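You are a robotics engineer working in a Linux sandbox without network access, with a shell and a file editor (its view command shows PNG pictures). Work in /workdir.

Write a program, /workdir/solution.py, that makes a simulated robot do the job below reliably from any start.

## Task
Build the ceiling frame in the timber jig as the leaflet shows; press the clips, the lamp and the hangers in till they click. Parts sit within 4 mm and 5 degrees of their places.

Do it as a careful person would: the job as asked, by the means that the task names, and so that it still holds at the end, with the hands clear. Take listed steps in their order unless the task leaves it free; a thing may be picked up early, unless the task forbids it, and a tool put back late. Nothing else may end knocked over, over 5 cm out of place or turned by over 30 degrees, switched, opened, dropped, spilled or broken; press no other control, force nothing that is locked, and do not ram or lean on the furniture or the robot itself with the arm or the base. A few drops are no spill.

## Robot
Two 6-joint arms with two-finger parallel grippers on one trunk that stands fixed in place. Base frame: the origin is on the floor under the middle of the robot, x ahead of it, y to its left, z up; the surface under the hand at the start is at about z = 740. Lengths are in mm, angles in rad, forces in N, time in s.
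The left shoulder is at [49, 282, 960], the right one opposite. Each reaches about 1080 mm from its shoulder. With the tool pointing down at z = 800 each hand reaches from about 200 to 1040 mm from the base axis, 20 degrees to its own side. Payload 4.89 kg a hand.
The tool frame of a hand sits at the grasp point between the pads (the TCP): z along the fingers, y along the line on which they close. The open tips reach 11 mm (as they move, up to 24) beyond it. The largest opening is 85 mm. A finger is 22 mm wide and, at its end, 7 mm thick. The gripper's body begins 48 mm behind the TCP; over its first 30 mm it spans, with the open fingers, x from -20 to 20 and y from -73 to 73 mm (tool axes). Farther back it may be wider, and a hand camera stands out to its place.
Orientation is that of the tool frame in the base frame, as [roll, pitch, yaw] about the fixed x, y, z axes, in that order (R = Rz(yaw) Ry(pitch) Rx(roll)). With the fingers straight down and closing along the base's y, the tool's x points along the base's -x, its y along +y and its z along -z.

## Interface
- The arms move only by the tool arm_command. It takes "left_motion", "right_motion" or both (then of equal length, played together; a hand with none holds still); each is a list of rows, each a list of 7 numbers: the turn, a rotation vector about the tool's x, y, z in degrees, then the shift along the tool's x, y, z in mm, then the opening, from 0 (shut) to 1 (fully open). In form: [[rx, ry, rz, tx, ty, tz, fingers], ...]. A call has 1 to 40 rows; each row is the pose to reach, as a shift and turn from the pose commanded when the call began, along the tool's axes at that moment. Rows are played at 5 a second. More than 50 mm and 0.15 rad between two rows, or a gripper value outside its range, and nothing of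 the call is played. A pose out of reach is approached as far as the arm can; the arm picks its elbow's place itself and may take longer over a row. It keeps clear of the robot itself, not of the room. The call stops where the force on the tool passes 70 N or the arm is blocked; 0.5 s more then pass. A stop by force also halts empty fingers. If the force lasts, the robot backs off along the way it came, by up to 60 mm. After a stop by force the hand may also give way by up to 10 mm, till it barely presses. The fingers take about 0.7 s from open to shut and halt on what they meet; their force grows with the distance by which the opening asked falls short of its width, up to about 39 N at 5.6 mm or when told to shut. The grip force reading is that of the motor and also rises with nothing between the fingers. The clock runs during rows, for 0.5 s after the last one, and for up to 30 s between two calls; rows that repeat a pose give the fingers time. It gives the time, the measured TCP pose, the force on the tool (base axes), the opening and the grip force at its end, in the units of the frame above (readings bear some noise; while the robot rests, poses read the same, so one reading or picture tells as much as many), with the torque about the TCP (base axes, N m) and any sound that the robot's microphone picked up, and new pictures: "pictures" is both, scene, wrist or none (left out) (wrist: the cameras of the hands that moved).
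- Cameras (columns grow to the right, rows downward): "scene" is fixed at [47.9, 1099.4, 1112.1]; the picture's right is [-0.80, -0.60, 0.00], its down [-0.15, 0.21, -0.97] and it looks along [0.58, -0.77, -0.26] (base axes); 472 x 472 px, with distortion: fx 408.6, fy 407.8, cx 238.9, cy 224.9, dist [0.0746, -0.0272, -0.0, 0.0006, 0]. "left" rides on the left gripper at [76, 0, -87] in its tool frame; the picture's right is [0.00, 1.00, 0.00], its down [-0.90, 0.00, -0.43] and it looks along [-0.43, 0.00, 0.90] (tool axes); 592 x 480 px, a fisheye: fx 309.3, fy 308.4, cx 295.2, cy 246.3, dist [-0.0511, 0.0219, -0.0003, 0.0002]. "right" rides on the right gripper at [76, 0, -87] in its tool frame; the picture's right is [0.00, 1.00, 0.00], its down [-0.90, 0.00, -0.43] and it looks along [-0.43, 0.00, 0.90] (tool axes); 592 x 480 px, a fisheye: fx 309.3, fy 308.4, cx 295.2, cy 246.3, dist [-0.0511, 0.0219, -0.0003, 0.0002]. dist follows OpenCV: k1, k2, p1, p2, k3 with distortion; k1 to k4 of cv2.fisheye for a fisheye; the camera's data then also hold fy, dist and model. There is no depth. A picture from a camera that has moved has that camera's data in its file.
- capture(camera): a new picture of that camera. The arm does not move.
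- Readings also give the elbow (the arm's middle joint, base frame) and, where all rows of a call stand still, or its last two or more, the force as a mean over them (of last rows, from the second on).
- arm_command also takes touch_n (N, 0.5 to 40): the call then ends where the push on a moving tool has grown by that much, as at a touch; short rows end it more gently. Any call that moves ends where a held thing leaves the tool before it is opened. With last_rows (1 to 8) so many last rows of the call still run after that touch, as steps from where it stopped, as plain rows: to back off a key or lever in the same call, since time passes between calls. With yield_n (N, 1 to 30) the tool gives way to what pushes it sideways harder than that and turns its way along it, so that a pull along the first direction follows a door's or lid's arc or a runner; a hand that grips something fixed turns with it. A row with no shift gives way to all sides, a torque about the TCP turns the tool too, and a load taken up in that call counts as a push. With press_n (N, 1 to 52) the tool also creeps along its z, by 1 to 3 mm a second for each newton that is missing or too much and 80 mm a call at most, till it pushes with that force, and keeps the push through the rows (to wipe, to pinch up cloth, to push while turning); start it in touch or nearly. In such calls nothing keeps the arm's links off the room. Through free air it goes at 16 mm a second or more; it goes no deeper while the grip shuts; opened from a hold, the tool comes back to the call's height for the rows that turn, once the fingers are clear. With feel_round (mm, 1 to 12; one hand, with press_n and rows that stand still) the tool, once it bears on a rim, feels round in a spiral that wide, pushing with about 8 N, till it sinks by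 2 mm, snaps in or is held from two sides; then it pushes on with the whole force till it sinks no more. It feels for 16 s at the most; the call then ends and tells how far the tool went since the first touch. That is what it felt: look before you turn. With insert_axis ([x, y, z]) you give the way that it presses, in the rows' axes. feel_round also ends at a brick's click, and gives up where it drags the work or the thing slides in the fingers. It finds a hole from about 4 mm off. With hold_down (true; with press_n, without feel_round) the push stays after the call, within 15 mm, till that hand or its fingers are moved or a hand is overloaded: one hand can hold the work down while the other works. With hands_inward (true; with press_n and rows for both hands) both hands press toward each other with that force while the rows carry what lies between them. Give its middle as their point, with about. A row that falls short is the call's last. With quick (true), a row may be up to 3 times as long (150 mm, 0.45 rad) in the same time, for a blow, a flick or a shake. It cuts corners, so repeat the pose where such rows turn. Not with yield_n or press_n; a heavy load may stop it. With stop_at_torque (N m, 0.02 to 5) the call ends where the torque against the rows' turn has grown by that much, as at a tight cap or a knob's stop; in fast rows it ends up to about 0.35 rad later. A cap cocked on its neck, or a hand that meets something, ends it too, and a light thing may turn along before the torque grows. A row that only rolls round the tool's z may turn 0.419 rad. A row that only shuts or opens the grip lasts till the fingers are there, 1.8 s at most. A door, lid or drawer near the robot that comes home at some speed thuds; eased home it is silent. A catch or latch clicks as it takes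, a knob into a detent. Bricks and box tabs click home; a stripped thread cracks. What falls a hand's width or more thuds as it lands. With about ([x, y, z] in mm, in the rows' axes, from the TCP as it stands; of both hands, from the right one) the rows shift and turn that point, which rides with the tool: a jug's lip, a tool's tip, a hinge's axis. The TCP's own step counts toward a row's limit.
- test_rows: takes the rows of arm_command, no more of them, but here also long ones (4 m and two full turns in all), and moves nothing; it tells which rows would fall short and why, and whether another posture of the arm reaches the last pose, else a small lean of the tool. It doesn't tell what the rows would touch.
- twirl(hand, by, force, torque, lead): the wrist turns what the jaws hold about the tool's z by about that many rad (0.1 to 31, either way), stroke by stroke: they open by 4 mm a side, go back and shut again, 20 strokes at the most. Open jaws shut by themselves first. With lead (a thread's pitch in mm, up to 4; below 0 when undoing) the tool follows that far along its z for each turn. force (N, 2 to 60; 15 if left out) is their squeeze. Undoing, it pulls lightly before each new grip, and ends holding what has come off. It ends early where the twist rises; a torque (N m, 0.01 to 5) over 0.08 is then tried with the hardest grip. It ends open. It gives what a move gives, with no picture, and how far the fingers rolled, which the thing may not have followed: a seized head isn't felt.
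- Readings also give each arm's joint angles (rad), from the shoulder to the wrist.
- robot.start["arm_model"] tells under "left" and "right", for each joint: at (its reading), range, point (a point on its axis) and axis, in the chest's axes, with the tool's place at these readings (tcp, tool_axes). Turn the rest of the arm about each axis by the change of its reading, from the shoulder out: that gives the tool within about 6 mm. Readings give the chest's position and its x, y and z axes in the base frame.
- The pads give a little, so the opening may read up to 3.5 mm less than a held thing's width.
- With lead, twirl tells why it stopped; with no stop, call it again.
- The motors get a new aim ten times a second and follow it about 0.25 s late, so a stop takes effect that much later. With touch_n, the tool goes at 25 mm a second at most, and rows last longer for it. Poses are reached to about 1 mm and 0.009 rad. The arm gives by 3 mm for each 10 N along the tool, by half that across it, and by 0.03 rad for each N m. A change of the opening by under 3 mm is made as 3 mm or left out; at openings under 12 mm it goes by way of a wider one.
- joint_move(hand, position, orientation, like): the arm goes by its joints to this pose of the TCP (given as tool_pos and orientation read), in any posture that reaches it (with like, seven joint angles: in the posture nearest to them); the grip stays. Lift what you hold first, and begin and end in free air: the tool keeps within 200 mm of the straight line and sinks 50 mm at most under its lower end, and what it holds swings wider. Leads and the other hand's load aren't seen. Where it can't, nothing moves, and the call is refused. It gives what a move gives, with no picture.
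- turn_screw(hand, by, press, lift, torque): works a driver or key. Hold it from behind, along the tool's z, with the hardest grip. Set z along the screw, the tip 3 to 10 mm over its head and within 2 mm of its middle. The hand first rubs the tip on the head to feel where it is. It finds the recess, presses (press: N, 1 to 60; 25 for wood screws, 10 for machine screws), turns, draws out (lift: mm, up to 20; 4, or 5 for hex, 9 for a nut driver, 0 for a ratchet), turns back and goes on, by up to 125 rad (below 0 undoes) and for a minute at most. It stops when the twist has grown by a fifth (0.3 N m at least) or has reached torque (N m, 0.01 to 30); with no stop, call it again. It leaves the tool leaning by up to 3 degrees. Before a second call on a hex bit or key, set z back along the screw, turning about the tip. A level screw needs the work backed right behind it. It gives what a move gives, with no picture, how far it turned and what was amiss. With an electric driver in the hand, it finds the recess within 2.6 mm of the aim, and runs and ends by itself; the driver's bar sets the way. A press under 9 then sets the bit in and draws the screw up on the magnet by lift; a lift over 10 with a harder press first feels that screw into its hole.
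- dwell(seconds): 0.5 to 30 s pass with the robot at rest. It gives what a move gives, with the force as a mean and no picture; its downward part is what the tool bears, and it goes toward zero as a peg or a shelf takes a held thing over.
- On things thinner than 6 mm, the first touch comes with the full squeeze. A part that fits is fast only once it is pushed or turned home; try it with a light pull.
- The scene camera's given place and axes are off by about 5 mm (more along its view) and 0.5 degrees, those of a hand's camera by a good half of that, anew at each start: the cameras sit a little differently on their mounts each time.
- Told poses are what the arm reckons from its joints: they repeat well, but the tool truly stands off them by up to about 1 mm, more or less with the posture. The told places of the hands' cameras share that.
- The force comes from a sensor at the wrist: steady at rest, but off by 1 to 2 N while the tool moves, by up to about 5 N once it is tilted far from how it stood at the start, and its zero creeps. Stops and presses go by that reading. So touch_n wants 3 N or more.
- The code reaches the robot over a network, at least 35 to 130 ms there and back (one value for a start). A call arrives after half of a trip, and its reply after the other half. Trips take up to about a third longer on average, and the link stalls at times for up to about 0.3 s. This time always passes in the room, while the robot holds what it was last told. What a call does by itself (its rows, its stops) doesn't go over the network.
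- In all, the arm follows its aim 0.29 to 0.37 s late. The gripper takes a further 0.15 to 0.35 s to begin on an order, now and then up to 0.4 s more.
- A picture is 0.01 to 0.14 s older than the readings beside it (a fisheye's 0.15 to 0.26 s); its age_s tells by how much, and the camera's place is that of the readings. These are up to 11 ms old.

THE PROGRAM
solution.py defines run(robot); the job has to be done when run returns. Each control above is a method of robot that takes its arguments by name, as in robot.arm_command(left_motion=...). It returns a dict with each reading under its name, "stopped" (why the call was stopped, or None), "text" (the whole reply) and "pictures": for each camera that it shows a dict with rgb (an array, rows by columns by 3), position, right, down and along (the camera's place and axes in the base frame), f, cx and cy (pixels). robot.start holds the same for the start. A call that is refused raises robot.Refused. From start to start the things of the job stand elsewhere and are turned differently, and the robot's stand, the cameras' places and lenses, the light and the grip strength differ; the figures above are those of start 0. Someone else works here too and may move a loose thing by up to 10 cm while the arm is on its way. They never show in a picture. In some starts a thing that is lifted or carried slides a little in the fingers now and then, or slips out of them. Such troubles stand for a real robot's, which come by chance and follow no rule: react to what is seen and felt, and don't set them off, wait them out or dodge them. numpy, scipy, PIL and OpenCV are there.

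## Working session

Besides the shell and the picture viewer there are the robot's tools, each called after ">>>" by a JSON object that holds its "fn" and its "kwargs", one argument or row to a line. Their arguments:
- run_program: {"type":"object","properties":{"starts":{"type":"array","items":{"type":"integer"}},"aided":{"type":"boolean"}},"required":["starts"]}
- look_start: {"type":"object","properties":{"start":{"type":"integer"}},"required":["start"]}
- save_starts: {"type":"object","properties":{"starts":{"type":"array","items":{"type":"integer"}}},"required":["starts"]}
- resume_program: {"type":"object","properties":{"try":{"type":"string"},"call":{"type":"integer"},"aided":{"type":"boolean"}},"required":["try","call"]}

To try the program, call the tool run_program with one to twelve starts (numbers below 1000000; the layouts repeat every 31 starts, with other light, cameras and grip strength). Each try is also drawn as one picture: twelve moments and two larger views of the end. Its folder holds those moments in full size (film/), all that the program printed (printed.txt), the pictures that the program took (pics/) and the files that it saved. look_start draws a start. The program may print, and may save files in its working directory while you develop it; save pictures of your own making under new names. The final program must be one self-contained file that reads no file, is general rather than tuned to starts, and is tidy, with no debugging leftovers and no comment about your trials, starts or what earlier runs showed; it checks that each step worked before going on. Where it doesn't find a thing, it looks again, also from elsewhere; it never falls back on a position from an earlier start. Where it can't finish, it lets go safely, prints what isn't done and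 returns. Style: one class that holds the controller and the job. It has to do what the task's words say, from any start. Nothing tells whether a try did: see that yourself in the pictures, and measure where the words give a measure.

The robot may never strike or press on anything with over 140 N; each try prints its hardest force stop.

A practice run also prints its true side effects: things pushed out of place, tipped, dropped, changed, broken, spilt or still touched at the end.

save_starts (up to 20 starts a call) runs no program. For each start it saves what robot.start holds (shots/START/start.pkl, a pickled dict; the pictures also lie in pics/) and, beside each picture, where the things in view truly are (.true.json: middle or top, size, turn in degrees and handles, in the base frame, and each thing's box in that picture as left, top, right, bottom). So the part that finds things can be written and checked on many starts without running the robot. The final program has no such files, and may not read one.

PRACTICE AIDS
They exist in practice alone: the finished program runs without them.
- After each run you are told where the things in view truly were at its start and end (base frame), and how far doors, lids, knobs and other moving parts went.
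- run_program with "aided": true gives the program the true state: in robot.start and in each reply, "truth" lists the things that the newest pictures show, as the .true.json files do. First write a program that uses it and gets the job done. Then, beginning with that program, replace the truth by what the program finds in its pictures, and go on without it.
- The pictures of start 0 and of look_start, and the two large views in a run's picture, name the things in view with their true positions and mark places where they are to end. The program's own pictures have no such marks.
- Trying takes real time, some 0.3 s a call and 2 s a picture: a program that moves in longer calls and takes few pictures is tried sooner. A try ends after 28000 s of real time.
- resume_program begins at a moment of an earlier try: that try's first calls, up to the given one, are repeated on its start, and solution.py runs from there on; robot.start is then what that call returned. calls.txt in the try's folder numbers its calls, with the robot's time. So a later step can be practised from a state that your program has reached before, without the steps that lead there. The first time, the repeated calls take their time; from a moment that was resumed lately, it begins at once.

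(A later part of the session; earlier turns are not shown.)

```bash
cd /workdir && cat src/d_vision.py
```

```text
# ---------------------------------------------------------------- pictures

COLOURS = {  # bounds of warmth, greenness and brightness
    "yellow": ((0.55, 9), (0.22, 0.9), (40, 300)), "blue": ((-9, -0.3), (-1, 0.4), (35, 300)),
    "green": ((-1, 0.3), (0.4, 9), (30, 300)), "steel": ((-0.15, 0.08), (-0.07, 0.07), (62, 300)),
    "white": ((-0.15, 0.13), (-0.07, 0.08), (160, 300)), "black": ((-0.3, 0.2), (-0.15, 0.15), (-50, 98)),
    "wood": ((0.24, 0.75), (0.02, 0.22), (50, 300)), "paper": ((-0.03, 0.2), (-0.03, 0.1), (95, 300)),
    "table": ((0.17, 0.7), (-0.2, 0.0), (45, 300))}
SHADES = list(COLOURS) + ["unseen"]
TABLE_HUE = np.array([0.40, -0.08])
CELL = 4.0


def hues(rgb):
    """Warmth and greenness of each pixel."""
    red, green, blue = np.log(cv2.GaussianBlur(np.float32(rgb), (0, 0), 0.8) + 4).transpose(2, 0, 1)
    return np.dstack([red - blue, 2 * green - red - blue])


def colour_cast(rgb):
    """A camera's cast, taken from the brown of the table top."""
    hue = hues(rgb)[(rgb.mean(axis=2) > 60) & (rgb.mean(axis=2) < 150)] - TABLE_HUE
    offset = np.zeros(2)
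    for _ in range(12):
        weights = np.exp(-(((hue - offset) / (0.1, 0.04)) ** 2).sum(axis=1))
        offset = weights @ hue / (weights.sum() + 1e-9)
    return offset


def project(view, points):
    """Pixels of points given in the fisheye camera's frame."""
    radius = np.hypot(points[..., 0], points[..., 1]) + 1e-9
    angle = np.arctan2(radius, points[..., 2])
    scale = angle * np.polyval(np.r_[view.dist[::-1], 1.0], angle * angle) / radius
    return points[..., :2] * scale[..., None] * view.focal + view.centre


def sample(image, pixels):
    pixels = np.float32(pixels)
    return cv2.remap(image, pixels[..., 0], pixels[..., 1], cv2.INTER_LINEAR)


def eye(view):
    return view.told @ nudge(view.camera.mount)


def footprint(view, pieces, pose):
    """The pixels that convex pieces cover."""
    mask = np.zeros(view.tone.shape[:2], np.uint8)
    for piece in pieces:
        corners = apply(inverse(eye(view)) @ pose, piece)
        points = (corners[:, None] + corners).reshape(-1, 3) / 2
        if (points[:, 2] > 1).any():
            cv2.fillConvexPoly(mask, cv2.convexHull(np.int32(project(view, points[points[:, 2] > 1]))), 1)
    return mask


def make_view(picture, camera, tool, opening):
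    """A wrist picture with its colours sorted and with a mask of what the gripper leaves free."""
    rgb = picture["rgb"]
    told = shift(*picture["position"])
    told[:3, :3] = Rotation.from_matrix(np.array([picture[axis] for axis in ("right", "down", "along")]).T).as_matrix()
    view = Record(camera=camera, told=told, tool=tool, dist=np.array(picture["dist"]),
                  focal=np.array([picture["f"], picture["fy"]]), centre=np.array([picture["cx"], picture["cy"]]),
                  tone=cv2.GaussianBlur(16 * np.sqrt(np.float32(rgb)), (0, 0), 0.7))
    features = np.dstack([hues(rgb) - np.float32(camera.cast), (view.tone ** 2).mean(axis=2) / 256])
    softness = np.float32([0.06, 0.05, 24])
    view.shades = np.zeros(rgb.shape[:2] + (len(SHADES),), np.float32)
    for k, bounds in enumerate(COLOURS.values()):
        low, high = np.float32(bounds).T
        view.shades[..., k] = np.clip(0.5 + np.minimum(features - low, high - features) / softness, 0, 1).min(axis=2)
    rows, columns = np.indices(rgb.shape[:2])
    lit = np.uint8(np.hypot(columns - view.centre[0], rows - view.centre[1]) < 325)
    view.lit, view.free = [np.float32(cv2.erode(mask, np.ones((13, 13)), borderValue=0))
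                           for mask in (lit, lit & ~footprint(view, gripper_pieces(opening), tool))]
    view.gripper = [Record(kind=gripper_kind(round(opening + 0.5)), pose=tool)]
    return view


# ---------------------------------------------------------------- fitting shapes to pictures

def centre(thing):
    return apply(thing.pose, thing.kind.middle)


def outline(body, point):
    """The edge samples of a shape that show from a point in its frame, the way across them and the colours beside."""
    facing = [np.einsum("ij,ij->i", side, point - body.points) > 0 for side in body.sides]
    sharp = np.einsum("ij,ij->i", *body.sides) < 0.85
    broadside = np.linalg.norm(np.cross(unit(body.points - point), body.along), axis=1)
    spaced = np.arange(len(broadside)) * 0.618 % 1 < 1.2 * broadside
    index = np.flatnonzero(((facing[0] != facing[1]) | (facing[0] & sharp)) & spaced)
    sight = body.points[index] - point
    distance = np.linalg.norm(sight, axis=1)
    across = unit(np.cross(sight, body.along[index]))
    depth, face = np.array([cast(body, point, unit(sight + side * across)) for side in (-0.2, 0.2)]).transpose(1, 0, 2)
    face = face.astype(int)
    colours = np.where(np.isinf(depth), "unseen", body.colours[face])
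    flush = (body.planes[face[0], :3] * body.planes[face[1], :3]).sum(axis=1) > 0.85
    seam = (depth.max(axis=0) < distance + 2.5) & (colours[0] == colours[1]) & flush
    shown = (depth.max(axis=0) > distance - 0.6) & ~seam
    shades = (colours[..., None] == np.array(SHADES)).argmax(axis=2).T
    return index[shown], across[shown], shades[shown]


def edges(thing, view, others):
    """Where the edges of a thing should show, and by how many pixels they move per mm. None if they are out of sight."""
    camera, body = eye(view), thing.kind.body
    index, across, shades = outline(body, apply(inverse(thing.pose), camera[:3, 3]))
    to_camera = inverse(camera) @ thing.pose
    points = apply(to_camera, body.points[index])
    pixels = project(view, points)
    shown = sample(view.lit, pixels[None])[0] > 0.99 if len(index) else np.zeros(0, bool)
    distance = np.linalg.norm(points, axis=1)
    for other in [*others, *view.gripper]:
        middle = apply(inverse(camera), centre(other))
        near = shown & (np.linalg.norm(np.cross(unit(points), middle), axis=1) < other.kind.radius)
        if other is not thing and near.any():
            frame = inverse(other.pose) @ camera
            shown[near] = cast(other.kind.body, frame[:3, 3], unit(points[near]) @ frame[:3, :3].T)[0] > distance[near]
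    if shown.sum() < 8:
        return None
    points, pixels = points[shown], pixels[shown]
    flow = np.stack([project(view, points + 0.1 * step) - pixels for step in np.eye(3)], axis=2) / 0.1
    tangent, sideways = [np.einsum("ijk,ik->ij", flow, way[shown] @ to_camera[:3, :3].T) for way in (body.along[index], across)]
    normals = unit(tangent[:, ::-1] * (1, -1))
    normals *= np.sign((normals * sideways).sum(axis=1))[:, None]
    return Record(view=view, points=apply(camera, points), pixels=pixels, normals=normals, shades=shades[shown],
                  gain=np.einsum("ij,ijk->ik", normals, flow) @ camera[:3, :3].T, share=shown.mean())


def slopes(seen, frame):
    """Pixels by which the edges move for each of the six numbers of a nudge in this frame."""
    gain = seen.gain @ frame[:3, :3]
    return np.c_[gain, np.radians(np.cross(apply(inverse(frame), seen.points), gain))]


def profiles(seen, offsets):
    """Contrast across each edge at these pixel offsets, and the share of the colours due on its two sides."""
    def line(aside):
        return seen.pixels[:, None] + (offsets + aside)[:, None] * seen.normals[:, None]
    contrast = np.linalg.norm(sample(seen.view.tone, line(0.75)) - sample(seen.view.tone, line(-0.75)), axis=2)
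    sides = [np.take_along_axis(sample(seen.view.shades, line(aside)), seen.shades[:, None], axis=2) for aside in (-2, 2)]
    return contrast, sides[0], sides[1]


def matches(seen, window):
    """The offset of the likeliest true edge near each drawn one, and whether there is any."""
    offsets = np.arange(-window - 0.2, window + 0.3, 0.2)
    contrast = profiles(seen, offsets)[0]
    peaks = (contrast[:, 1:-1] >= contrast[:, :-2]) & (contrast[:, 1:-1] >= contrast[:, 2:])
    strength = peaks * contrast[:, 1:-1] * np.exp(-(offsets[1:-1] / window) ** 2)
    return offsets[1:-1][strength.argmax(axis=1)], strength.max(axis=1) > 7


def move(group, frame, step):
    for thing in group:
        thing.pose = frame @ nudge(step) @ inverse(frame) @ thing.pose


def sightings(group, views, others):
    return [seen for seen in (edges(thing, view, others) for thing in group for view in views) if seen]


def search(group, views, others, frame, spread):
    """Try poses within the spread about the present one and keep that at which edges and colours agree best."""
    found = sightings(group, views, others)
    if not found:
        return
    motion = np.vstack([slopes(seen, frame) for seen in found]) * spread
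    reach = int(np.clip(np.percentile(np.abs(motion).sum(axis=1), 90), 3, 80))
    response = []
    for seen in found:
        contrast, before, after = profiles(seen, np.arange(-reach, reach + 0.1, 0.5))
        step = (before - after) @ (1, -1)
        response.append(np.tanh(contrast / 35) + 0.7 * step * (seen.shades[:, :1] != seen.shades[:, 1:]))
    keep = np.unique(np.linspace(0, len(motion) - 1, 700).astype(int))
    response, motion = np.vstack(response)[keep], motion[keep]
    response = np.pad(response - response.mean(axis=1, keepdims=True), ((0, 0), (1, 1)))
    chance = np.random.default_rng(0).uniform(-1, 1, (4, 1500, 6)) * (np.asarray(spread) > 0)
    best = np.zeros((1, 6))
    for width, steps in zip((1, 0.35, 0.15, 0.06), chance):
        trials = np.vstack([best, best[np.arange(len(steps)) % len(best)] + width * steps])
        smooth = ndimage.gaussian_filter1d(response, max(0.5, 0.15 * width * reach), axis=1)
        columns = np.clip(2 * (trials @ motion.T + reach) + 1.5, 0, response.shape[1] - 1).astype(int)
        scores = smooth[np.arange(len(motion)), columns].mean(axis=1) - 0.01 * (trials ** 2).sum(axis=1)
        best = trials[np.argsort(-scores)[:int(30 * width)]]
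    move(group, frame, best[0] * spread)


def robust_step(design, misses, prior, pull=0.0):
    """Least squares that discounts outliers; prior holds the spread of each unknown, pull its expected value."""
    step = np.zeros(design.shape[1])
    for width in (1.5, 1.0, 0.7, 0.5, 0.5):
        weighted = design.T / (1 + ((misses - design @ step) / width) ** 2)
        step = np.linalg.solve(weighted @ design + np.diag(prior ** -2.0), weighted @ misses + pull * prior ** -2.0)
    return step


def level_frame(thing):
    """Upright axes at a thing's middle, with x along its length."""
    return shift(*centre(thing)) @ turn("z", np.degrees(np.arctan2(thing.pose[1, 0], thing.pose[0, 0])))


def fit(group, views, others, spread, frame=None):
    """Move things as one, within a spread of mm and degrees in this frame, till they lie as the pictures show."""
    frame = level_frame(group[0]) if frame is None else frame
    spread, start = np.array(spread, float), group[0].pose
    for scale in (1.0, 0.35):
        search(group, views, others, frame, spread * scale)
    for window in (2.5, 1.8):
        rows = [(slopes(seen, frame), *matches(seen, window)) for seen in sightings(group, views, others)]
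        if rows:
            design, misses, good = (np.concatenate(column) for column in zip(*rows))
            back = as_nudge(inverse(frame) @ start @ inverse(group[0].pose) @ frame)
            move(group, frame, robust_step(design[good], misses[good], 0.1 * spread + 1e-5, back))
    return agreement(group, views, others)


def best_fit(thing, starts, views, others, spread, frame=None):
    """Fit a thing from several nudges of its pose and keep the result that agrees best."""
    pose, axes, results = thing.pose, level_frame(thing) if frame is None else frame, []
    for start in starts:
        thing.pose = pose
        move([thing], axes, start)
        results.append((fit([thing], views, others, spread, frame), thing.pose))
    seen, thing.pose = max(results, key=lambda result: result[0].score * min(result[0].share, 0.25))
    return seen


def level_spread(sort, distance):
    """The spread of a thing that may have slid so far on the table."""
    return distance, distance, 0, 0, 0, min(np.degrees(1.2 * distance / sort.radius), 25)


def agreement(group, views, others):
    """How well the pictures bear out a pose: the share of edges met, of colours met, and of the thing in sight."""
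    found = sightings(group, views, others)
    if not found:
        return Record(edges=0.0, colours=0.0, share=0.0, score=0.0)
    met, due, shades = [], [], []
    for seen in found:
        leeway = max(1.1, 0.45 * np.linalg.norm(seen.gain, axis=1).mean())
        misses, good = matches(seen, leeway + 0.9)
        met.append(good & (np.abs(misses) < leeway))
        _, before, after = profiles(seen, np.zeros(1))
        due.append(np.c_[before[:, 0, 0], after[:, 0, 1]])
        shades.append(seen.shades)
    due, shades = np.vstack(due), np.vstack(shades)
    groups = [due[shades == k] for k in range(len(COLOURS)) if (shades == k).any()]
    weights = np.sqrt([len(group) for group in groups])
    colours = np.exp(weights @ np.log([group.mean() + 0.02 for group in groups]) / max(weights.sum(), 1))
    met = np.concatenate(met).mean()
    return Record(edges=met, colours=colours, share=max(seen.share for seen in found), score=np.sqrt(met * colours))


def best_views(thing, views, count=3):
    """The views that show a thing nearest and least hidden."""
    def worth(view):
        points = apply(inverse(eye(view)) @ thing.pose, thing.kind.body.points[::7])
        return sample(view.free, project(view, points)[None]).mean() ** 2 / np.linalg.norm(points, axis=1).mean()
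    return sorted(views, key=worth, reverse=True)[:count]


def sight_fingers(camera, views):
    """Correct a camera's place by the open fingers, which alone stay sharp in the mean of its pictures."""
    own = [view for view in views if view.camera is camera]
    view = Record(**vars(own[0]))
    view.tone, view.shades = np.mean([v.tone for v in own], axis=0), np.mean([v.shades for v in own], axis=0)
    view.told, view.gripper = inverse(view.tool) @ view.told, []
    for spread in ((6, 6, 9, 0, 0, 0), (2, 2, 3, 0, 0, 0)):
        tips = Record(kind=FINGERTIPS, pose=np.eye(4))
        fit([tips], [view], [], spread, eye(view))
        camera.mount[:3] -= tips.pose[:3, 3] @ eye(view)[:3, :3]
    return view


def calibrate(things, views, finger_views):
    """Solve for how the cameras sit on their mounts together with the places of the things."""
    cameras = [view.camera for view in finger_views]
    tips = Record(kind=FINGERTIPS, pose=np.eye(4))
    for window in (4.0, 3.0, 2.0, 1.8):
        design, misses = [], []
        for k, thing in enumerate(things + [tips]):
            for seen in (sightings([tips], finger_views, []) if thing is tips
                         else sightings([thing], best_views(thing, views, 8), things)):
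                offsets, good = matches(seen, window)
                rows = np.zeros((len(offsets), len(cameras) + len(things), 6))
                rows[:, [camera is seen.view.camera for camera in cameras].index(True)] = -slopes(seen, eye(seen.view))
                if thing is not tips:
                    rows[:, len(cameras) + k] = slopes(seen, shift(*centre(thing)))
                copies = 6 if thing is tips else 1
                design += [rows[good].reshape(-1, rows[0].size)] * copies
                misses += [offsets[good]] * copies
        prior = np.r_[np.tile([0.6] * 3 + [0.06] * 3, len(cameras)), np.tile([1, 1, 1e-5, 1e-5, 1e-5, 1], len(things))]
        pull = np.r_[-np.concatenate([camera.mount for camera in cameras]), np.zeros(6 * len(things))]
        steps = robust_step(np.vstack(design), np.concatenate(misses), prior, pull).reshape(-1, 6)
        for camera, step in zip(cameras, steps):
            camera.mount = camera.mount + step
        for thing, step in zip(things, steps[len(cameras):]):
            move([thing], shift(*centre(thing)), step)


# ---------------------------------------------------------------- finding things on the table

def plan_view(views, low, high, known=()):
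    """A function that gives the colours of a level plane over the table, blended from all views."""
    ground = np.stack(np.meshgrid(*[np.arange(a, b, CELL) for a, b in zip(low, high)], indexing="ij"), axis=2)
    sources = []
    for view in views:
        fresh = 1 - np.any([footprint(view, thing.kind.body.pieces, thing.pose) for thing in known], axis=0)
        sources.append(np.dstack([view.shades[..., :-1] * np.float32(fresh * view.free)[..., None], view.free]))

    @functools.cache
    def layer(level):
        points = np.dstack([ground, np.full(ground.shape[:2], TABLE + 2 * CELL * level)])
        total = np.zeros(ground.shape[:2] + (len(SHADES),), np.float32)
        for view, source in zip(views, sources):
            local = apply(inverse(eye(view)), points)
            nearness = (400 / np.linalg.norm(local, axis=2)) ** 6
            total += sample(source, project(view, local)) * np.float32(nearness)[..., None]
        return np.ascontiguousarray((total / (total[..., -1:] + 1e-3)).transpose(2, 0, 1))
    return Record(ground=ground, layer=layer)


def stencil(sort, rest):
    """Weighted probes (x, y, level, colour, weight) for the look of a thing from above and for the ground around it."""
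    corners = apply(rest, sort.body.corners)
    pitch = max(3.0, sort.radius / 18)
    axes = [np.arange(-a, a + 0.1, pitch) for a in np.abs(corners[:, :2]).max(axis=0) + max(13, 2.5 * pitch)]
    spots = np.stack(np.meshgrid(*axes), axis=2).reshape(-1, 2)
    depth, face = cast(sort.body, apply(inverse(rest), np.c_[spots, np.full(len(spots), TABLE + 400)]),
                       np.tile(-rest[2, :3], (len(spots), 1)))
    colours = np.where(np.isinf(depth), "", sort.body.colours[face])
    levels = np.round(np.clip(400 - depth, 0, None) / (2 * CELL))
    probes = []
    usable = (levels < 16) & (colours != "unseen")
    groups = [(colour, colours == colour, (1.0, -0.8)) for colour in COLOURS if colour in colours]
    for colour, patch, weights in groups + [("table", np.isfinite(depth), (-0.4, 0.4))]:
        gap = cKDTree(spots[patch]).query(spots)[0]
        for chosen, weight in zip((patch, (gap > 3) & (gap < max(13, 2.5 * pitch))), weights):
            index = np.random.default_rng(0).permutation(np.flatnonzero(chosen & usable))[:60]
            probes += [(*spots[i], levels[i], SHADES.index(colour), weight * patch.sum() ** 0.3 / len(index)) for i in index]
    probes = np.array(probes)
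    return probes / np.r_[1, 1, 1, 1, probes[:, 4].clip(0).sum()]


def candidates(sort, rest, plan, top, count):
    """The likeliest poses of a thing that lies this way."""
    probes, margin = stencil(sort, rest), int(1.3 * sort.radius / CELL) + 8
    rows, columns = plan.ground.shape[:2]
    planes = {(level, shade): np.pad(plan.layer(level)[int(shade)], margin) for level, shade in set(map(tuple, probes[:, 2:4]))}
    yaws = sort.yaws
    scores = np.zeros((len(yaws), rows, columns), np.float32)
    for score, yaw in zip(scores, yaws):
        cells = np.round(probes[:, :2] @ turn("z", yaw)[:2, :2].T / CELL).astype(int) + margin
        for (i, j), (level, shade, weight) in zip(cells, probes[:, 2:]):
            score += np.float32(weight) * planes[level, shade][i:i + rows, j:j + columns]
    best, poses = scores.max(axis=0) * (beyond(top, plan.ground) < 0), []
    for _ in range(count):
        i, j = np.unravel_index(best.argmax(), best.shape)
        first = scores[:, i, j].argmax()
        second = np.where(np.abs(np.sin(np.radians(yaws - yaws[first]))) > 0.7, scores[:, i, j], 0).argmax()
        poses += [(scores[k, i, j], shift(*plan.ground[i, j]) @ turn("z", yaws[k]) @ rest) for k in (first, second)
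                  if best[i, j] > 0.15 and scores[k, i, j] > 0.75 * best[i, j]]
        best[np.linalg.norm(plan.ground - plan.ground[i, j], axis=2) < 45] = 0
    return poses


def table_top(plan):
    """The outline of the table: the hull of the largest brown patch."""
    brown = ndimage.binary_opening(plan.layer(0)[SHADES.index("table")] > 0.6, iterations=3)
    labels = ndimage.label(ndimage.binary_dilation(brown, iterations=8))[0] * brown
    patch = plan.ground[labels == np.bincount(labels[brown]).argmax()]
    return ConvexHull(cv2.boxPoints(cv2.minAreaRect(np.float32(patch)))).equations


def beyond(top, points):
    """How far points lie outside the table's outline."""
    return (np.asarray(points)[..., :2] @ top[:, :2].T + top[:, 2]).max(axis=-1)


def overlaps(thing, other):
    """Whether much of a thing lies within the bounds of another."""
    points, corners = apply(inverse(other.pose) @ thing.pose, thing.kind.body.points), other.kind.body.corners
    return ((points > corners.min(axis=0) - 3) & (points < corners.max(axis=0) + 3)).all(axis=1).mean() > 0.3


def find(sort, count, rests, plan, top, views, known):
    """Up to so many things of a sort that lie on the table and are not known yet."""
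    guesses = [guess for rest in rests for guess in candidates(sort, rest, plan, top, count + 1)]
    fitted = []
    for likeness, pose in sorted(guesses, key=lambda guess: -guess[0])[:2 * (count + len(rests))]:
        thing = Record(kind=sort, pose=pose, place=None)
        if not any(overlaps(thing, other) for other in known):
            seen = fit([thing], best_views(thing, views), known, level_spread(sort, 12))
            thing.score = seen.score ** 0.7 * likeness ** 0.3 * min(seen.share / 0.5, 1)
            if seen.edges > 0.5 and thing.score > 0.38:
                fitted.append(thing)
    found = []
    for thing in sorted(fitted, key=lambda thing: -thing.score):
        if not any(overlaps(thing, other) for other in known + found):
            found.append(thing)
    for thing in found[:count] if sort.doubt else []:
        starts = [(x, 0, 0, 0, 0, 0) for x in range(-sort.doubt, sort.doubt + 1, 22)]
        best_fit(thing, starts, best_views(thing, views, 4), known + found, level_spread(sort, 12))
    return found[:count]
```

```bash
cd /workdir && cat src/e_plan.py
```

```text
# ---------------------------------------------------------------- planning

HOVER = 55.0  # the hand looks at a part from this far above its grasp


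def raised(poses, height):
    return shift(z=height) @ poses


def backed(tools, distance):
    """Tool poses drawn back as nearly upward as the jaws allow."""
    jaws = tools[..., :3, 1]
    result = tools.copy()
    result[..., :3, 3] += distance * unit(UP - jaws * jaws[..., 2:])
    return result


def clearance(hand, poses, balls, things):
    """For each tool pose, the least gap between the balls or the arm and any thing; -1 if out of reach or in the table."""
    poses = np.reshape(poses, (-1, 4, 4))
    _, allowed, skeleton = posture(hand, poses)
    points = np.concatenate([balls[:, :3] @ poses[:, :3, :3].transpose(0, 2, 1) + poses[:, None, :3, 3], skeleton], axis=1)
    radii = np.broadcast_to(np.r_[balls[:, 3], np.full(skeleton.shape[1], 60.0)], points.shape[:2])
    allowed &= ((points[..., 2] - radii).min(axis=1) > TABLE + 3) & (np.linalg.norm(skeleton[:, :5, :2], axis=2) > 260).all(axis=1)
    gaps = np.full(points.shape[:2], 30.0)
    for thing in things:
        local, corners = apply(inverse(thing.pose), points), thing.kind.bulk.corners
        reach = radii + thing.kind.berth
        near = np.maximum(corners.min(axis=0) - local, local - corners.max(axis=0)).max(axis=2) < reach + 30
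        if near.any():
            gaps[near] = np.minimum(gaps[near], distances(thing.kind, local[near]) - reach[near])
    return np.where(allowed, gaps.min(axis=1), -1.0)


def between(hand, start, end, stride):
    """Poses from start to end on a straight line, turning the way that the arm's joints allow."""
    first, last = posture(hand, [start, end])[0]
    change = last - first
    swing = np.abs(change[[0, 4, 5]]).sum() + abs(change[1] + change[2] - change[3])
    by_joints = apart(start, end)[1] > 20 or abs(change[5]) > 2
    turning = swing if by_joints else np.radians(apart(start, end)[1])
    count = int(max(np.linalg.norm(end[:3, 3] - start[:3, 3]) / stride, turning / 0.13)) + 1
    poses = []
    for share in np.arange(1, count + 1) / count:
        pose = tool_axes(hand, first + change * share) if by_joints else start @ nudge(as_nudge(inverse(start) @ end) * share)
        pose[:3, 3] = start[:3, 3] + (end[:3, 3] - start[:3, 3]) * share
        poses.append(pose)
    return poses


def halfway(hand, start, end, share, position):
    """A pose at this position that has made a share of the turn from start to end."""
    first, last = posture(hand, [start, end])[0]
    return shift(*position) @ tool_axes(hand, first + (last - first) * share)


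def route(hand, start, end, balls, things, stride):
    """A free way between two poses: straight if possible, else over or round what is in the way. None if there is none."""
    a, b = start[:3, 3], end[:3, 3]
    ways = [[]] + [[raised(start, max(top - a[2], 0)), raised(end, max(top - b[2], 0))]
                   for top in max(a[2], b[2]) + np.array([0, 25, 50, 90, 140, 220])]
    chance = np.random.default_rng(0)
    home = SHOULDER * (1, 1 if hand == "left" else -1, 1) + (450, 0, 0)
    for _ in range(150):
        shares = np.sort(chance.choice([0, 0.5, 1], 2))
        spots = [spot + (home - spot) * chance.uniform(0, 0.7) * (1, chance.uniform(), 0) + chance.uniform(-1, 1, 3) * (30, 60, 0)
                 + UP * chance.choice([0, 30, 60, 120, 200]) for spot in (a, b)]
        ways.append([halfway(hand, start, end, share, spot) for share, spot in zip(shares, spots)])

    def length(way):
        return np.linalg.norm(np.diff([pose[:3, 3] for pose in [start, *way, end]], axis=0) * (1, 1, 1.5), axis=1).sum()
    ends = clearance(hand, [start, end], balls, things).clip(0)
    for margin in (18.0, 6.0):
        for way in sorted(ways, key=length):
            stops = [start, *way, end]
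            poses = np.array([pose for here, there in zip(stops, stops[1:]) if max(apart(here, there)) > 0.01
                              for pose in between(hand, here, there, stride)] or [end])
            if posture(hand, poses)[1].all():
                needed = np.min([gap - 1 + 0.15 * np.linalg.norm(poses[:, :3, 3] - spot, axis=1)
                                 for gap, spot in zip(ends, (a, b))], axis=0).clip(None, margin)
                if all((clearance(hand, poses[k::3], balls, things) >= needed[k::3]).all() for k in range(min(3, len(poses)))):
                    return list(poses)
    return None


def strain(hand, tools):
    """How awkward tool poses are for an arm; inf if out of reach, on the spot or hovering, or if far from level."""
    flat = tools.reshape(-1, 4, 4)
    cost = np.where((np.abs(flat[:, 2, 1]) < 0.72) & (flat[:, 2, 2] < -0.2), 0.0, np.inf)
    usable = flat[cost == 0]
    extra = (np.degrees(np.arccos(-usable[:, 2, 2].clip(-1, 1))) / 40) ** 2 + 18 * np.abs(usable[:, 2, 1])
    for height in (0, HOVER + 15):
        joints = posture(hand, backed(usable, height))[0]
        slack = np.minimum(joints - JOINT_LOW, JOINT_HIGH - joints).min(axis=1)
        extra += np.where(slack > 0.08, 0.05 / slack.clip(0.08), np.inf)
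    cost[cost == 0] = extra
    return cost.reshape(tools.shape[:-2])


def access(hand, tool, width, things, extras=(24, 14, 9)):
    """The cost of coming down to a grasp between other things, and the opening that leaves the most room."""
    poses = np.array([backed(tool, height) for height in (0, 12, 28, HOVER)])
    best = (np.inf, width + extras[-1])
    if clearance(hand, poses, hand_balls(round(width)), things).min() > 1:
        for extra in extras:
            opening = min(round(width + extra), FULL_OPENING)
            gap = min(clearance(hand, poses, hand_balls(opening), things).min(), (opening - width) * 0.75)
            if gap > 1:
                best = min(best, (12 / gap, opening))
            if gap > 8:
                break
    return best


def cheapest(costs, check, limit=60):
    """The entry of a cost table that is least once the slow, further cost of check(index) is added."""
    best = (np.inf, None)
    for flat in np.argsort(costs, axis=None)[:limit]:
        index = np.unravel_index(flat, costs.shape)
        if costs[index] + 2.5 >= best[0]:
            break
        total = costs[index] + check(index)
        if total < best[0]:
            best = (total, index)
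    return best


def transfer(part, start, ends, things, barred=()):
    """The best way to take a part from a pose to one of some poses with one grasp, or None."""
    grasps = part.kind.grasps
    holds = np.array([grasp.pose for grasp in grasps])
    others = [thing for thing in things if thing is not part]
    costs = np.array([strain(hand, start @ holds) + [grasp.cost for grasp in grasps] for hand in HANDS])
    for index in barred:
        costs[index] = np.inf
    usable = np.flatnonzero(np.isfinite(costs).any(axis=0))
    costs = costs[:, None, usable] + [strain(hand, ends[:, None] @ holds[usable]) for hand in HANDS]

    @functools.cache
    def pick(side, k):
        return access(HANDS[side], start @ holds[k], grasps[k].width, others)[0]

    def check(index):
        side, end, k = index[0], index[1], usable[index[2]]
        if np.isinf(pick(side, k)):
            return np.inf
        return pick(side, k) + access(HANDS[side], ends[end] @ holds[k], grasps[k].width, others, (14, 9))[0]
    cost, index = cheapest(costs, check, 400)
    if index is None:
        return None
    key = (index[0], usable[index[2]])
    return Record(cost=cost, part=part, hand=HANDS[key[0]], grasp=grasps[key[1]], end=ends[index[1]], key=key)


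def free_spots(part, things, top, count=8):
    """Open places on the table for setting a part down, the best for both arms first."""
    spots = np.array([(x, y, TABLE + 10) for x in range(350, 1000, 30) for y in range(-450, 700, 30)], float)
    gaps = np.min([distances(thing.kind, apply(inverse(thing.pose), spots)) for thing in things if thing is not part], axis=0)
    gaps = np.minimum(gaps, -beyond(top, spots)) - min(part.kind.radius, 65)
    reach = np.hypot(spots[:, 0] - SHOULDER[0], np.abs(spots[:, 1]) + SHOULDER[1])
    costs = np.where(gaps > 5, (reach - 700).clip(0) / 50 + (60 - gaps).clip(0) / 12, np.inf)
    chosen = []
    while len(chosen) < count and np.isfinite(costs.min()):
        chosen.append(spots[costs.argmin()])
        costs[np.linalg.norm(spots - chosen[-1], axis=1) < 80] = np.inf
    return chosen


def rests_at(part, spot, things, top):
    """The poses in which a part can be set down at a spot."""
    sort = part.kind
    rests = sort.rests[:1] + [rest for rest in sort.rests[1:] if np.abs(rest[2, :3]).max() > 0.999]
    poses = []
    for rest, yaw in itertools.product(rests, range(0, 360, 30)):
        pose = shift(*spot[:2]) @ turn("z", yaw) @ rest
        points = apply(pose, sort.bulk.points)
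        if beyond(top, points).max() < -15 and all(distances(thing.kind, apply(inverse(thing.pose), points)).min() > 12
                                                   for thing in things if thing is not part):
            poses.append(pose)
    return np.array(poses).reshape(-1, 4, 4)


def relay(part, seat, things, top, barred=()):
    """The first of two transfers that bring a part to its seat by way of a spot on the table, or None."""
    best = None
    holds = np.array([grasp.pose for grasp in part.kind.grasps])
    ends = seat @ part.kind.twins
    seating = [strain(hand, ends[:, None] @ holds).min(axis=0) for hand in HANDS]
    taking = [strain(hand, part.pose @ holds) for hand in HANDS]
    for spot in free_spots(part, things, top):
        poses = rests_at(part, spot, things, top)
        there = np.array([strain(hand, poses[:, None] @ holds) for hand in HANDS])
        rough = sum((there + np.array(other)[:, None]).min(axis=(0, 2), initial=np.inf) for other in (taking, seating))
        for k in np.argsort(rough)[:min(5, np.isfinite(rough).sum())]:
            first = transfer(part, part.pose, poses[k:k + 1], things, barred)
            second = first and transfer(part, poses[k], ends, things)
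            if second and (best is None or first.cost + second.cost < best.cost):
                first.cost += second.cost
                best = first
        if best and best.cost < 16:
            break
    return best
```

```bash
cd /workdir && cat src/f_job.py
```

```text
# ---------------------------------------------------------------- the controller and the job

HIGH = 1060.0
SURVEYS = [{"left": [(520, 250, 0), (560, 560, 0), (790, 560, -75), (790, 230, 75)],
            "right": [(520, -380, 0), (560, -80, 0), (790, -100, -75), (790, -380, 75)]},
           {"left": [(650, 100, 60), (680, 400, -50), (650, 680, 40), (830, 400, 0)],
            "right": [(650, 50, -60), (680, -250, 50), (650, -550, -40), (830, -250, 0)]}]
PARKED = {"left": shift(400, 620, HIGH) @ DOWN, "right": shift(400, -620, HIGH) @ DOWN}
TRIES = [(0, 0), (0, 0), (2, 0), (-2, 0), (0, 2), (0, -2)]  # offsets from the seat, till a part goes home
HARDEST_PUSH = 32.0


class FrameBuilder:
    """Builds the ceiling frame. A step that goes wrong raises RuntimeError; the builder looks again and retries."""

    def __init__(self, robot):
        self.robot, self.reading = robot, robot.start
        self.cameras = {hand: Record(mount=np.zeros(6), cast=colour_cast(robot.start["pictures"][hand]["rgb"]))
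                        for hand in HANDS}
        self.jaws = dict.fromkeys(HANDS, FULL_OPENING)
        self.things, self.fingers, self.clicked = [], [], False
        self.jig = self.top = self.held = None

    # ------------------------------------------------------------ moving and looking

    def tool(self, hand):
        pose = shift(*self.reading[f"{hand}_tool_pos"])
        pose[:3, :3] = Rotation.from_euler("xyz", self.reading[f"{hand}_orientation"]).as_matrix()
        return pose

    def width(self, hand):
        return float(np.clip(self.reading[f"{hand}_grip_width"], 0, FULL_OPENING))

    def play(self, hand, poses, **options):
        """Move through tool poses. Returns why the arm stopped short, or None."""
        for first in range(0, len(poses), 38):
            steps = [as_nudge(inverse(self.tool(hand)) @ pose) for pose in poses[first:first + 38]]
            rows = [[*map(float, step[[3, 4, 5, 0, 1, 2]]), self.jaws[hand] / FULL_OPENING] for step in steps]
            try:
                self.reading = self.robot.arm_command(**{f"{hand}_motion": rows}, **options)
            except self.robot.Refused as refusal:
                raise RuntimeError(f"the move was refused: {refusal}") from refusal
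            self.clicked |= any(sound in str(self.reading.get("heard")) for sound in ("snap", "click"))
            if self.held and self.held.hand == hand:
                self.held.part.pose = self.tool(hand) @ self.held.offset
                if self.width(hand) < self.held.width - 8 or "left the tool" in str(self.reading["stopped"]):
                    self.held = None
                    raise RuntimeError("the part slipped out of the fingers")
            if self.reading["stopped"]:
                return self.reading["stopped"]
        return None

    def line(self, hand, goal, stride=30.0, **options):
        return self.play(hand, between(hand, self.tool(hand), goal, stride), **options)

    def rise(self, hand, height, stride=30.0, **options):
        return self.line(hand, raised(self.tool(hand), height), stride, **options)

    def grip(self, hand, opening):
        self.jaws[hand] = min(opening, FULL_OPENING)
        self.play(hand, [self.tool(hand)])

    def others(self, part):
        return [thing for thing in self.things if thing is not part]

    def travel(self, hand, goal):
        """Go to a pose by a free way and come to rest there."""
        balls, things = hand_balls(round(max(self.jaws[hand], self.width(hand)))), self.things
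        if self.held and self.held.hand == hand:
            load = apply(self.held.offset, self.held.part.kind.bulk.points)
            balls, things = np.vstack([balls, np.c_[load, np.zeros(len(load))]]), self.others(self.held.part)
        poses = route(hand, self.tool(hand), goal, balls, things, 30.0 if self.held else 45.0)
        if poses is None:
            raise RuntimeError("no free way")
        stopped = self.play(hand, poses + [goal] * 2)
        if stopped or apart(self.tool(hand), goal)[0] > 8:
            raise RuntimeError(stopped or "the arm fell short")

    def look(self, hand):
        picture = self.robot.capture(camera=hand)["pictures"][hand]
        return make_view(picture, self.cameras[hand], self.tool(hand), self.width(hand))

    def park(self, hand):
        if apart(self.tool(hand), PARKED[hand])[0] > 20:
            self.travel(hand, PARKED[hand])

    def lookout(self, hand, spot, yaw):
        """Take a picture of a spot from near by, with the hand turned by about so many degrees."""
        shoulder = SHOULDER * (1, 1 if hand == "left" else -1, 1)
        heading = np.degrees(np.arctan2(*(spot - shoulder)[1::-1]))
        poses = np.array([shift(*spot) @ turn("z", heading) @ turn("y", -lean) @ shift(z=distance)
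                          @ turn("z", yaw) @ DOWN for lean in (0, 15, 30, 45, 60) for distance in (160, 210, 280)])
        free = clearance(hand, poses, hand_balls(FULL_OPENING), self.things) > 25
        if not free.any():
            raise RuntimeError("no view of that spot")
        self.jaws[hand] = FULL_OPENING
        self.travel(hand, poses[free.argmax()])
        return self.look(hand)

    # ------------------------------------------------------------ finding the things

    def missing(self, sort):
        return sort.count - sum(thing.kind is sort for thing in self.things)

    def survey(self):
        """Look over the whole table, if need be from a second set of places, and find the things not yet known."""
        for hand in HANDS:
            if self.jig:
                self.park(hand)
            else:
                self.rise(hand, HIGH - self.tool(hand)[2, 3])
        views, fixed = [], list(self.things)
        for stations in SURVEYS:
            for hand in HANDS:
                self.jaws[hand] = FULL_OPENING
                for x, y, yaw in stations[hand]:
                    self.travel(hand, shift(x, y, HIGH) @ turn("z", yaw) @ DOWN)
                    views.append(self.look(hand))
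                self.park(hand)
            if not self.jig:
                self.fingers = [sight_fingers(camera, views) for camera in self.cameras.values()]
            plan = plan_view(views, (250, -800), (1500, 1000), fixed)
            self.top, self.things = table_top(plan) if self.top is None else self.top, list(fixed)
            for usual in (True, False):
                for sort in filter(self.missing, SORTS):
                    rests = sort.rests[:1] if usual else sort.rests
                    self.things += find(sort, self.missing(sort), rests, plan, self.top, views, self.things)
            if not any(map(self.missing, SORTS)):
                break
        return views

    def find_all(self):
        views = self.survey()
        if any(map(self.missing, SORTS)):
            raise RuntimeError("not found: " + ", ".join(sort.name for sort in filter(self.missing, SORTS)))
        self.jig = self.things[0]
        firm = [thing for thing in self.things if thing.kind is not LEAFLET and thing.kind is not LAMP]
        calibrate(firm, views, self.fingers)

    def find_loose(self):
        """Forget where the loose parts were and search the table for them anew."""
        self.things = [thing for thing in self.things if thing.place is not None or not thing.kind.grasps]
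        self.survey()

    def relocate(self, hand, part):
        """Find a part again that is not where it was."""
        spot, others = np.r_[centre(part)[:2], TABLE + 30], self.others(part)
        views = [self.lookout(hand, spot, yaw) for yaw in (-35, 35)]
        plan = plan_view(views, spot[:2] - 240, spot[:2] + 240, others)
        found = find(part.kind, 1, part.kind.rests, plan, self.top, views, others)
        if found:
            part.pose = found[0].pose
        else:
            self.find_loose()

    def jig_in_view(self, view):
        """The jig's pose as this picture shows it, with all that is seated in it."""
        built = [Record(kind=thing.kind, pose=thing.pose) for thing in self.things
                 if thing is self.jig or thing.place is not None]
        others = built + ([self.held.part] if self.held else [])
        seen = fit(built, [view], others, (3, 3, 2, 0.3, 0.3, 0.5), shift(*view.tool[:3, 3]))
        return built[0].pose if seen.edges > 0.45 else self.jig.pose

    # ------------------------------------------------------------ handling a part

    def take(self, plan):
        hand, part, grasp = plan.hand, plan.part, plan.grasp
        self.park(HANDS[hand == "left"])
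        self.jaws[hand] = access(hand, part.pose @ grasp.pose, grasp.width, self.others(part))[1]
        self.travel(hand, backed(part.pose @ grasp.pose, HOVER))
        seen = fit([part], [self.look(hand)], self.things, level_spread(part.kind, 13))
        if seen.edges < 0.55 or seen.score < 0.45:
            raise RuntimeError("the part is not where it was")
        tool = part.pose @ grasp.pose
        cost, self.jaws[hand] = access(hand, tool, grasp.width, self.others(part))
        if np.isinf(cost):
            raise RuntimeError("no room for the fingers")
        self.line(hand, backed(tool, HOVER - 10))
        if self.line(hand, tool, 10.0, touch_n=6) and apart(self.tool(hand), tool)[0] > 4:
            raise RuntimeError("the fingers met something")
        self.grip(hand, 0)
        if abs(self.width(hand) - grasp.width) > 4:
            raise RuntimeError("the grasp missed")
        squared = nudge(as_nudge(inverse(self.tool(hand)) @ tool) * (1, 0, 1, 0, 1, 0))
        self.held = Record(part=part, hand=hand, offset=squared @ inverse(grasp.pose), origin=part.pose,
                           width=grasp.width)
        if self.rise(hand, 50):
            raise RuntimeError("the lift was stopped")
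        self.fit_in_hand(hand, self.look(hand))

    def fit_in_hand(self, hand, view):
        """See how the part lies in the fingers now."""
        part, tool = self.held.part, self.tool(hand)
        pads = tool @ shift(z=tip_reach(self.width(hand)) - BITE)
        slid = Record(kind=part.kind, pose=part.pose)
        seen = fit([part], [view], [], (3, 3, 3, 0.5, 3, 1), pads)
        if seen.edges < (0.3 if part.kind is LAMP else 0.62):
            starts = [(x, 0, z, 0, 0, 0) for x in (-6, 0, 6) for z in (0, 6, 12)] + [(0, 0, 0, 0, a, 0) for a in (-9, 9)]
            if best_fit(slid, starts, [view], [], (4, 3, 4, 0.5, 6, 1), pads).edges > seen.edges + 0.1:
                part.pose = slid.pose
        self.held.offset = inverse(tool) @ part.pose

    def hover(self, hand, pose, height):
        """Bring the held part over a pose, allowing for any slide in the fingers. Returns a picture from there."""
        for _ in range(3):
            self.travel(hand, raised(pose @ inverse(self.held.offset), height))
            view = self.look(hand)
            self.fit_in_hand(hand, view)
            distance, angle = apart(self.held.part.pose, raised(pose, height))
            if distance < 8 and angle < 4:
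                break
        opening = min(round(self.width(hand) + 8), FULL_OPENING)
        if clearance(hand, pose @ inverse(self.held.offset), hand_balls(opening), self.others(self.held.part))[0] < 0:
            raise RuntimeError("no room for the hand with this hold")
        return view

    def let_go(self, hand):
        self.held = None
        self.grip(hand, self.width(hand) + 10)
        self.line(hand, backed(self.tool(hand), HOVER))

    def lay_down(self, hand, pose):
        """Lower the held part to a pose, till it is borne, and let go."""
        tool = pose @ inverse(self.held.offset)
        self.line(hand, raised(tool, 18))
        self.line(hand, raised(tool, -8), 4.0, touch_n=4)
        self.let_go(hand)

    def press(self, hand, tool):
        """Push the held part down till it clicks or the push is as hard as it may be, then ease off."""
        idle, aim = self.reading[f"{hand}_ft_force"][2], self.tool(hand)[2, 3]
        for depth in (aim - tool[2, 3] + 9, 4, 4, 4, 4, 4):
            self.rise(hand, -depth, 2.0)
            aim -= depth
            if self.clicked or self.reading[f"{hand}_ft_force"][2] - idle > HARDEST_PUSH:
                break
        self.rise(hand, self.tool(hand)[2, 3] - aim, 4.0)

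    def lower(self, hand, tool, step):
        """Lower the held part into its seat. Returns whether it went home."""
        self.clicked = False
        self.line(hand, raised(tool, step.entry + 14), 10.0)
        self.line(hand, raised(tool, step.entry + 3), 5.0, touch_n=6)
        for force in (6, 13):
            self.line(hand, raised(tool, -5), 3.0, touch_n=force)
            height = self.tool(hand)[2, 3] - tool[2, 3]
            self.note("touch", (self.tool(hand) - tool)[:3, 3])
            if height < (9 if step.clicks else 2.5):
                if step.clicks and not self.clicked:
                    self.press(hand, tool)
                return self.clicked or not step.clicks
        return False

    def insert(self, plan, step):
        hand, part = plan.hand, plan.part
        place = inverse(self.jig.pose) @ plan.end
        for offset in TRIES:
            jig = self.jig_in_view(self.hover(hand, plan.end, step.entry + 24))
            tool = jig @ shift(*offset) @ place @ inverse(self.held.offset)
            if self.lower(hand, tool, step):
                break
            self.line(hand, raised(tool, step.entry + 10), 5.0)
        else:
            raise RuntimeError("the part does not go home")
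        self.let_go(hand)
        self.play(hand, [self.tool(hand)] * 2)
        view = self.look(hand)
        jig = self.jig_in_view(view)
        part.pose = jig @ place
        seen = fit([part], [view], self.things, (5, 5, 0, 0, 0, 4))
        distance, angle = apart(jig @ place, part.pose)
        self.note("seated", as_nudge(inverse(jig @ place) @ part.pose), seen.edges)
        part.pose = self.jig.pose @ (place if step.clicks else inverse(jig) @ part.pose)
        if not step.clicks and (distance > 3 or angle > 3 or seen.edges < 0.5):
            raise RuntimeError("the part does not sit in its place")
        part.place = place

    def note(self, *words):
        pass

    def free_hand(self, hand):
        """Put back what the hand holds, open it and draw it clear."""
        if self.held:
            origin = self.held.origin
            self.travel(hand, raised(origin @ inverse(self.held.offset), 50))
            self.lay_down(hand, origin)
        else:
            self.grip(hand, max(self.jaws[hand], self.width(hand) + 10))
            self.line(hand, backed(self.tool(hand), 40))

    # ------------------------------------------------------------ the job

    def choose(self, step, place, barred):
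        """Which part to take for a place and how: straight there if possible, else to a spot for a new grasp."""
        seat = self.jig.pose @ place
        parts = [thing for thing in self.things if thing.kind is step.kind and thing.place is None]
        for direct in (True, False):
            plans = [transfer(part, part.pose, seat @ step.kind.twins, self.things, barred) if direct
                     else relay(part, seat, self.things, self.top, barred) for part in parts]
            if any(plans):
                plan = min(filter(None, plans), key=lambda plan: plan.cost)
                plan.direct = direct
                return plan
        return None

    def fill(self, step, place):
        """Seat one part."""
        failed = []
        for _ in range(12):
            plan = self.choose(step, place, [key for key in failed if failed.count(key) > 1])
            if plan is None:
                if None in failed:
                    break
                failed = [None]
                self.find_loose()
                continue
            try:
                self.take(plan)
                if plan.direct:
                    return self.insert(plan, step)
                self.hover(plan.hand, plan.end, 40)
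                self.lay_down(plan.hand, plan.end)
            except RuntimeError as trouble:
                print(f"{step.kind.name}: {trouble}; looking again")
                failed.append(plan.key)
                try:
                    self.free_hand(plan.hand)
                except RuntimeError:
                    self.free_hand(plan.hand)
                self.relocate(plan.hand, plan.part)
        raise RuntimeError(f"a {step.kind.name} could not be seated")

    def build(self):
        to_do = [(step, place) for step in STEPS for place in step.places]
        try:
            self.find_all()
            while to_do:
                self.fill(*to_do[0])
                to_do.pop(0)
        except RuntimeError as trouble:
            print(f"Stopped: {trouble}. Not done:", ", ".join(step.kind.name for step, _ in to_do))
        for hand in HANDS:
            self.park(hand)


def run(robot):
    FrameBuilder(robot).build()
```

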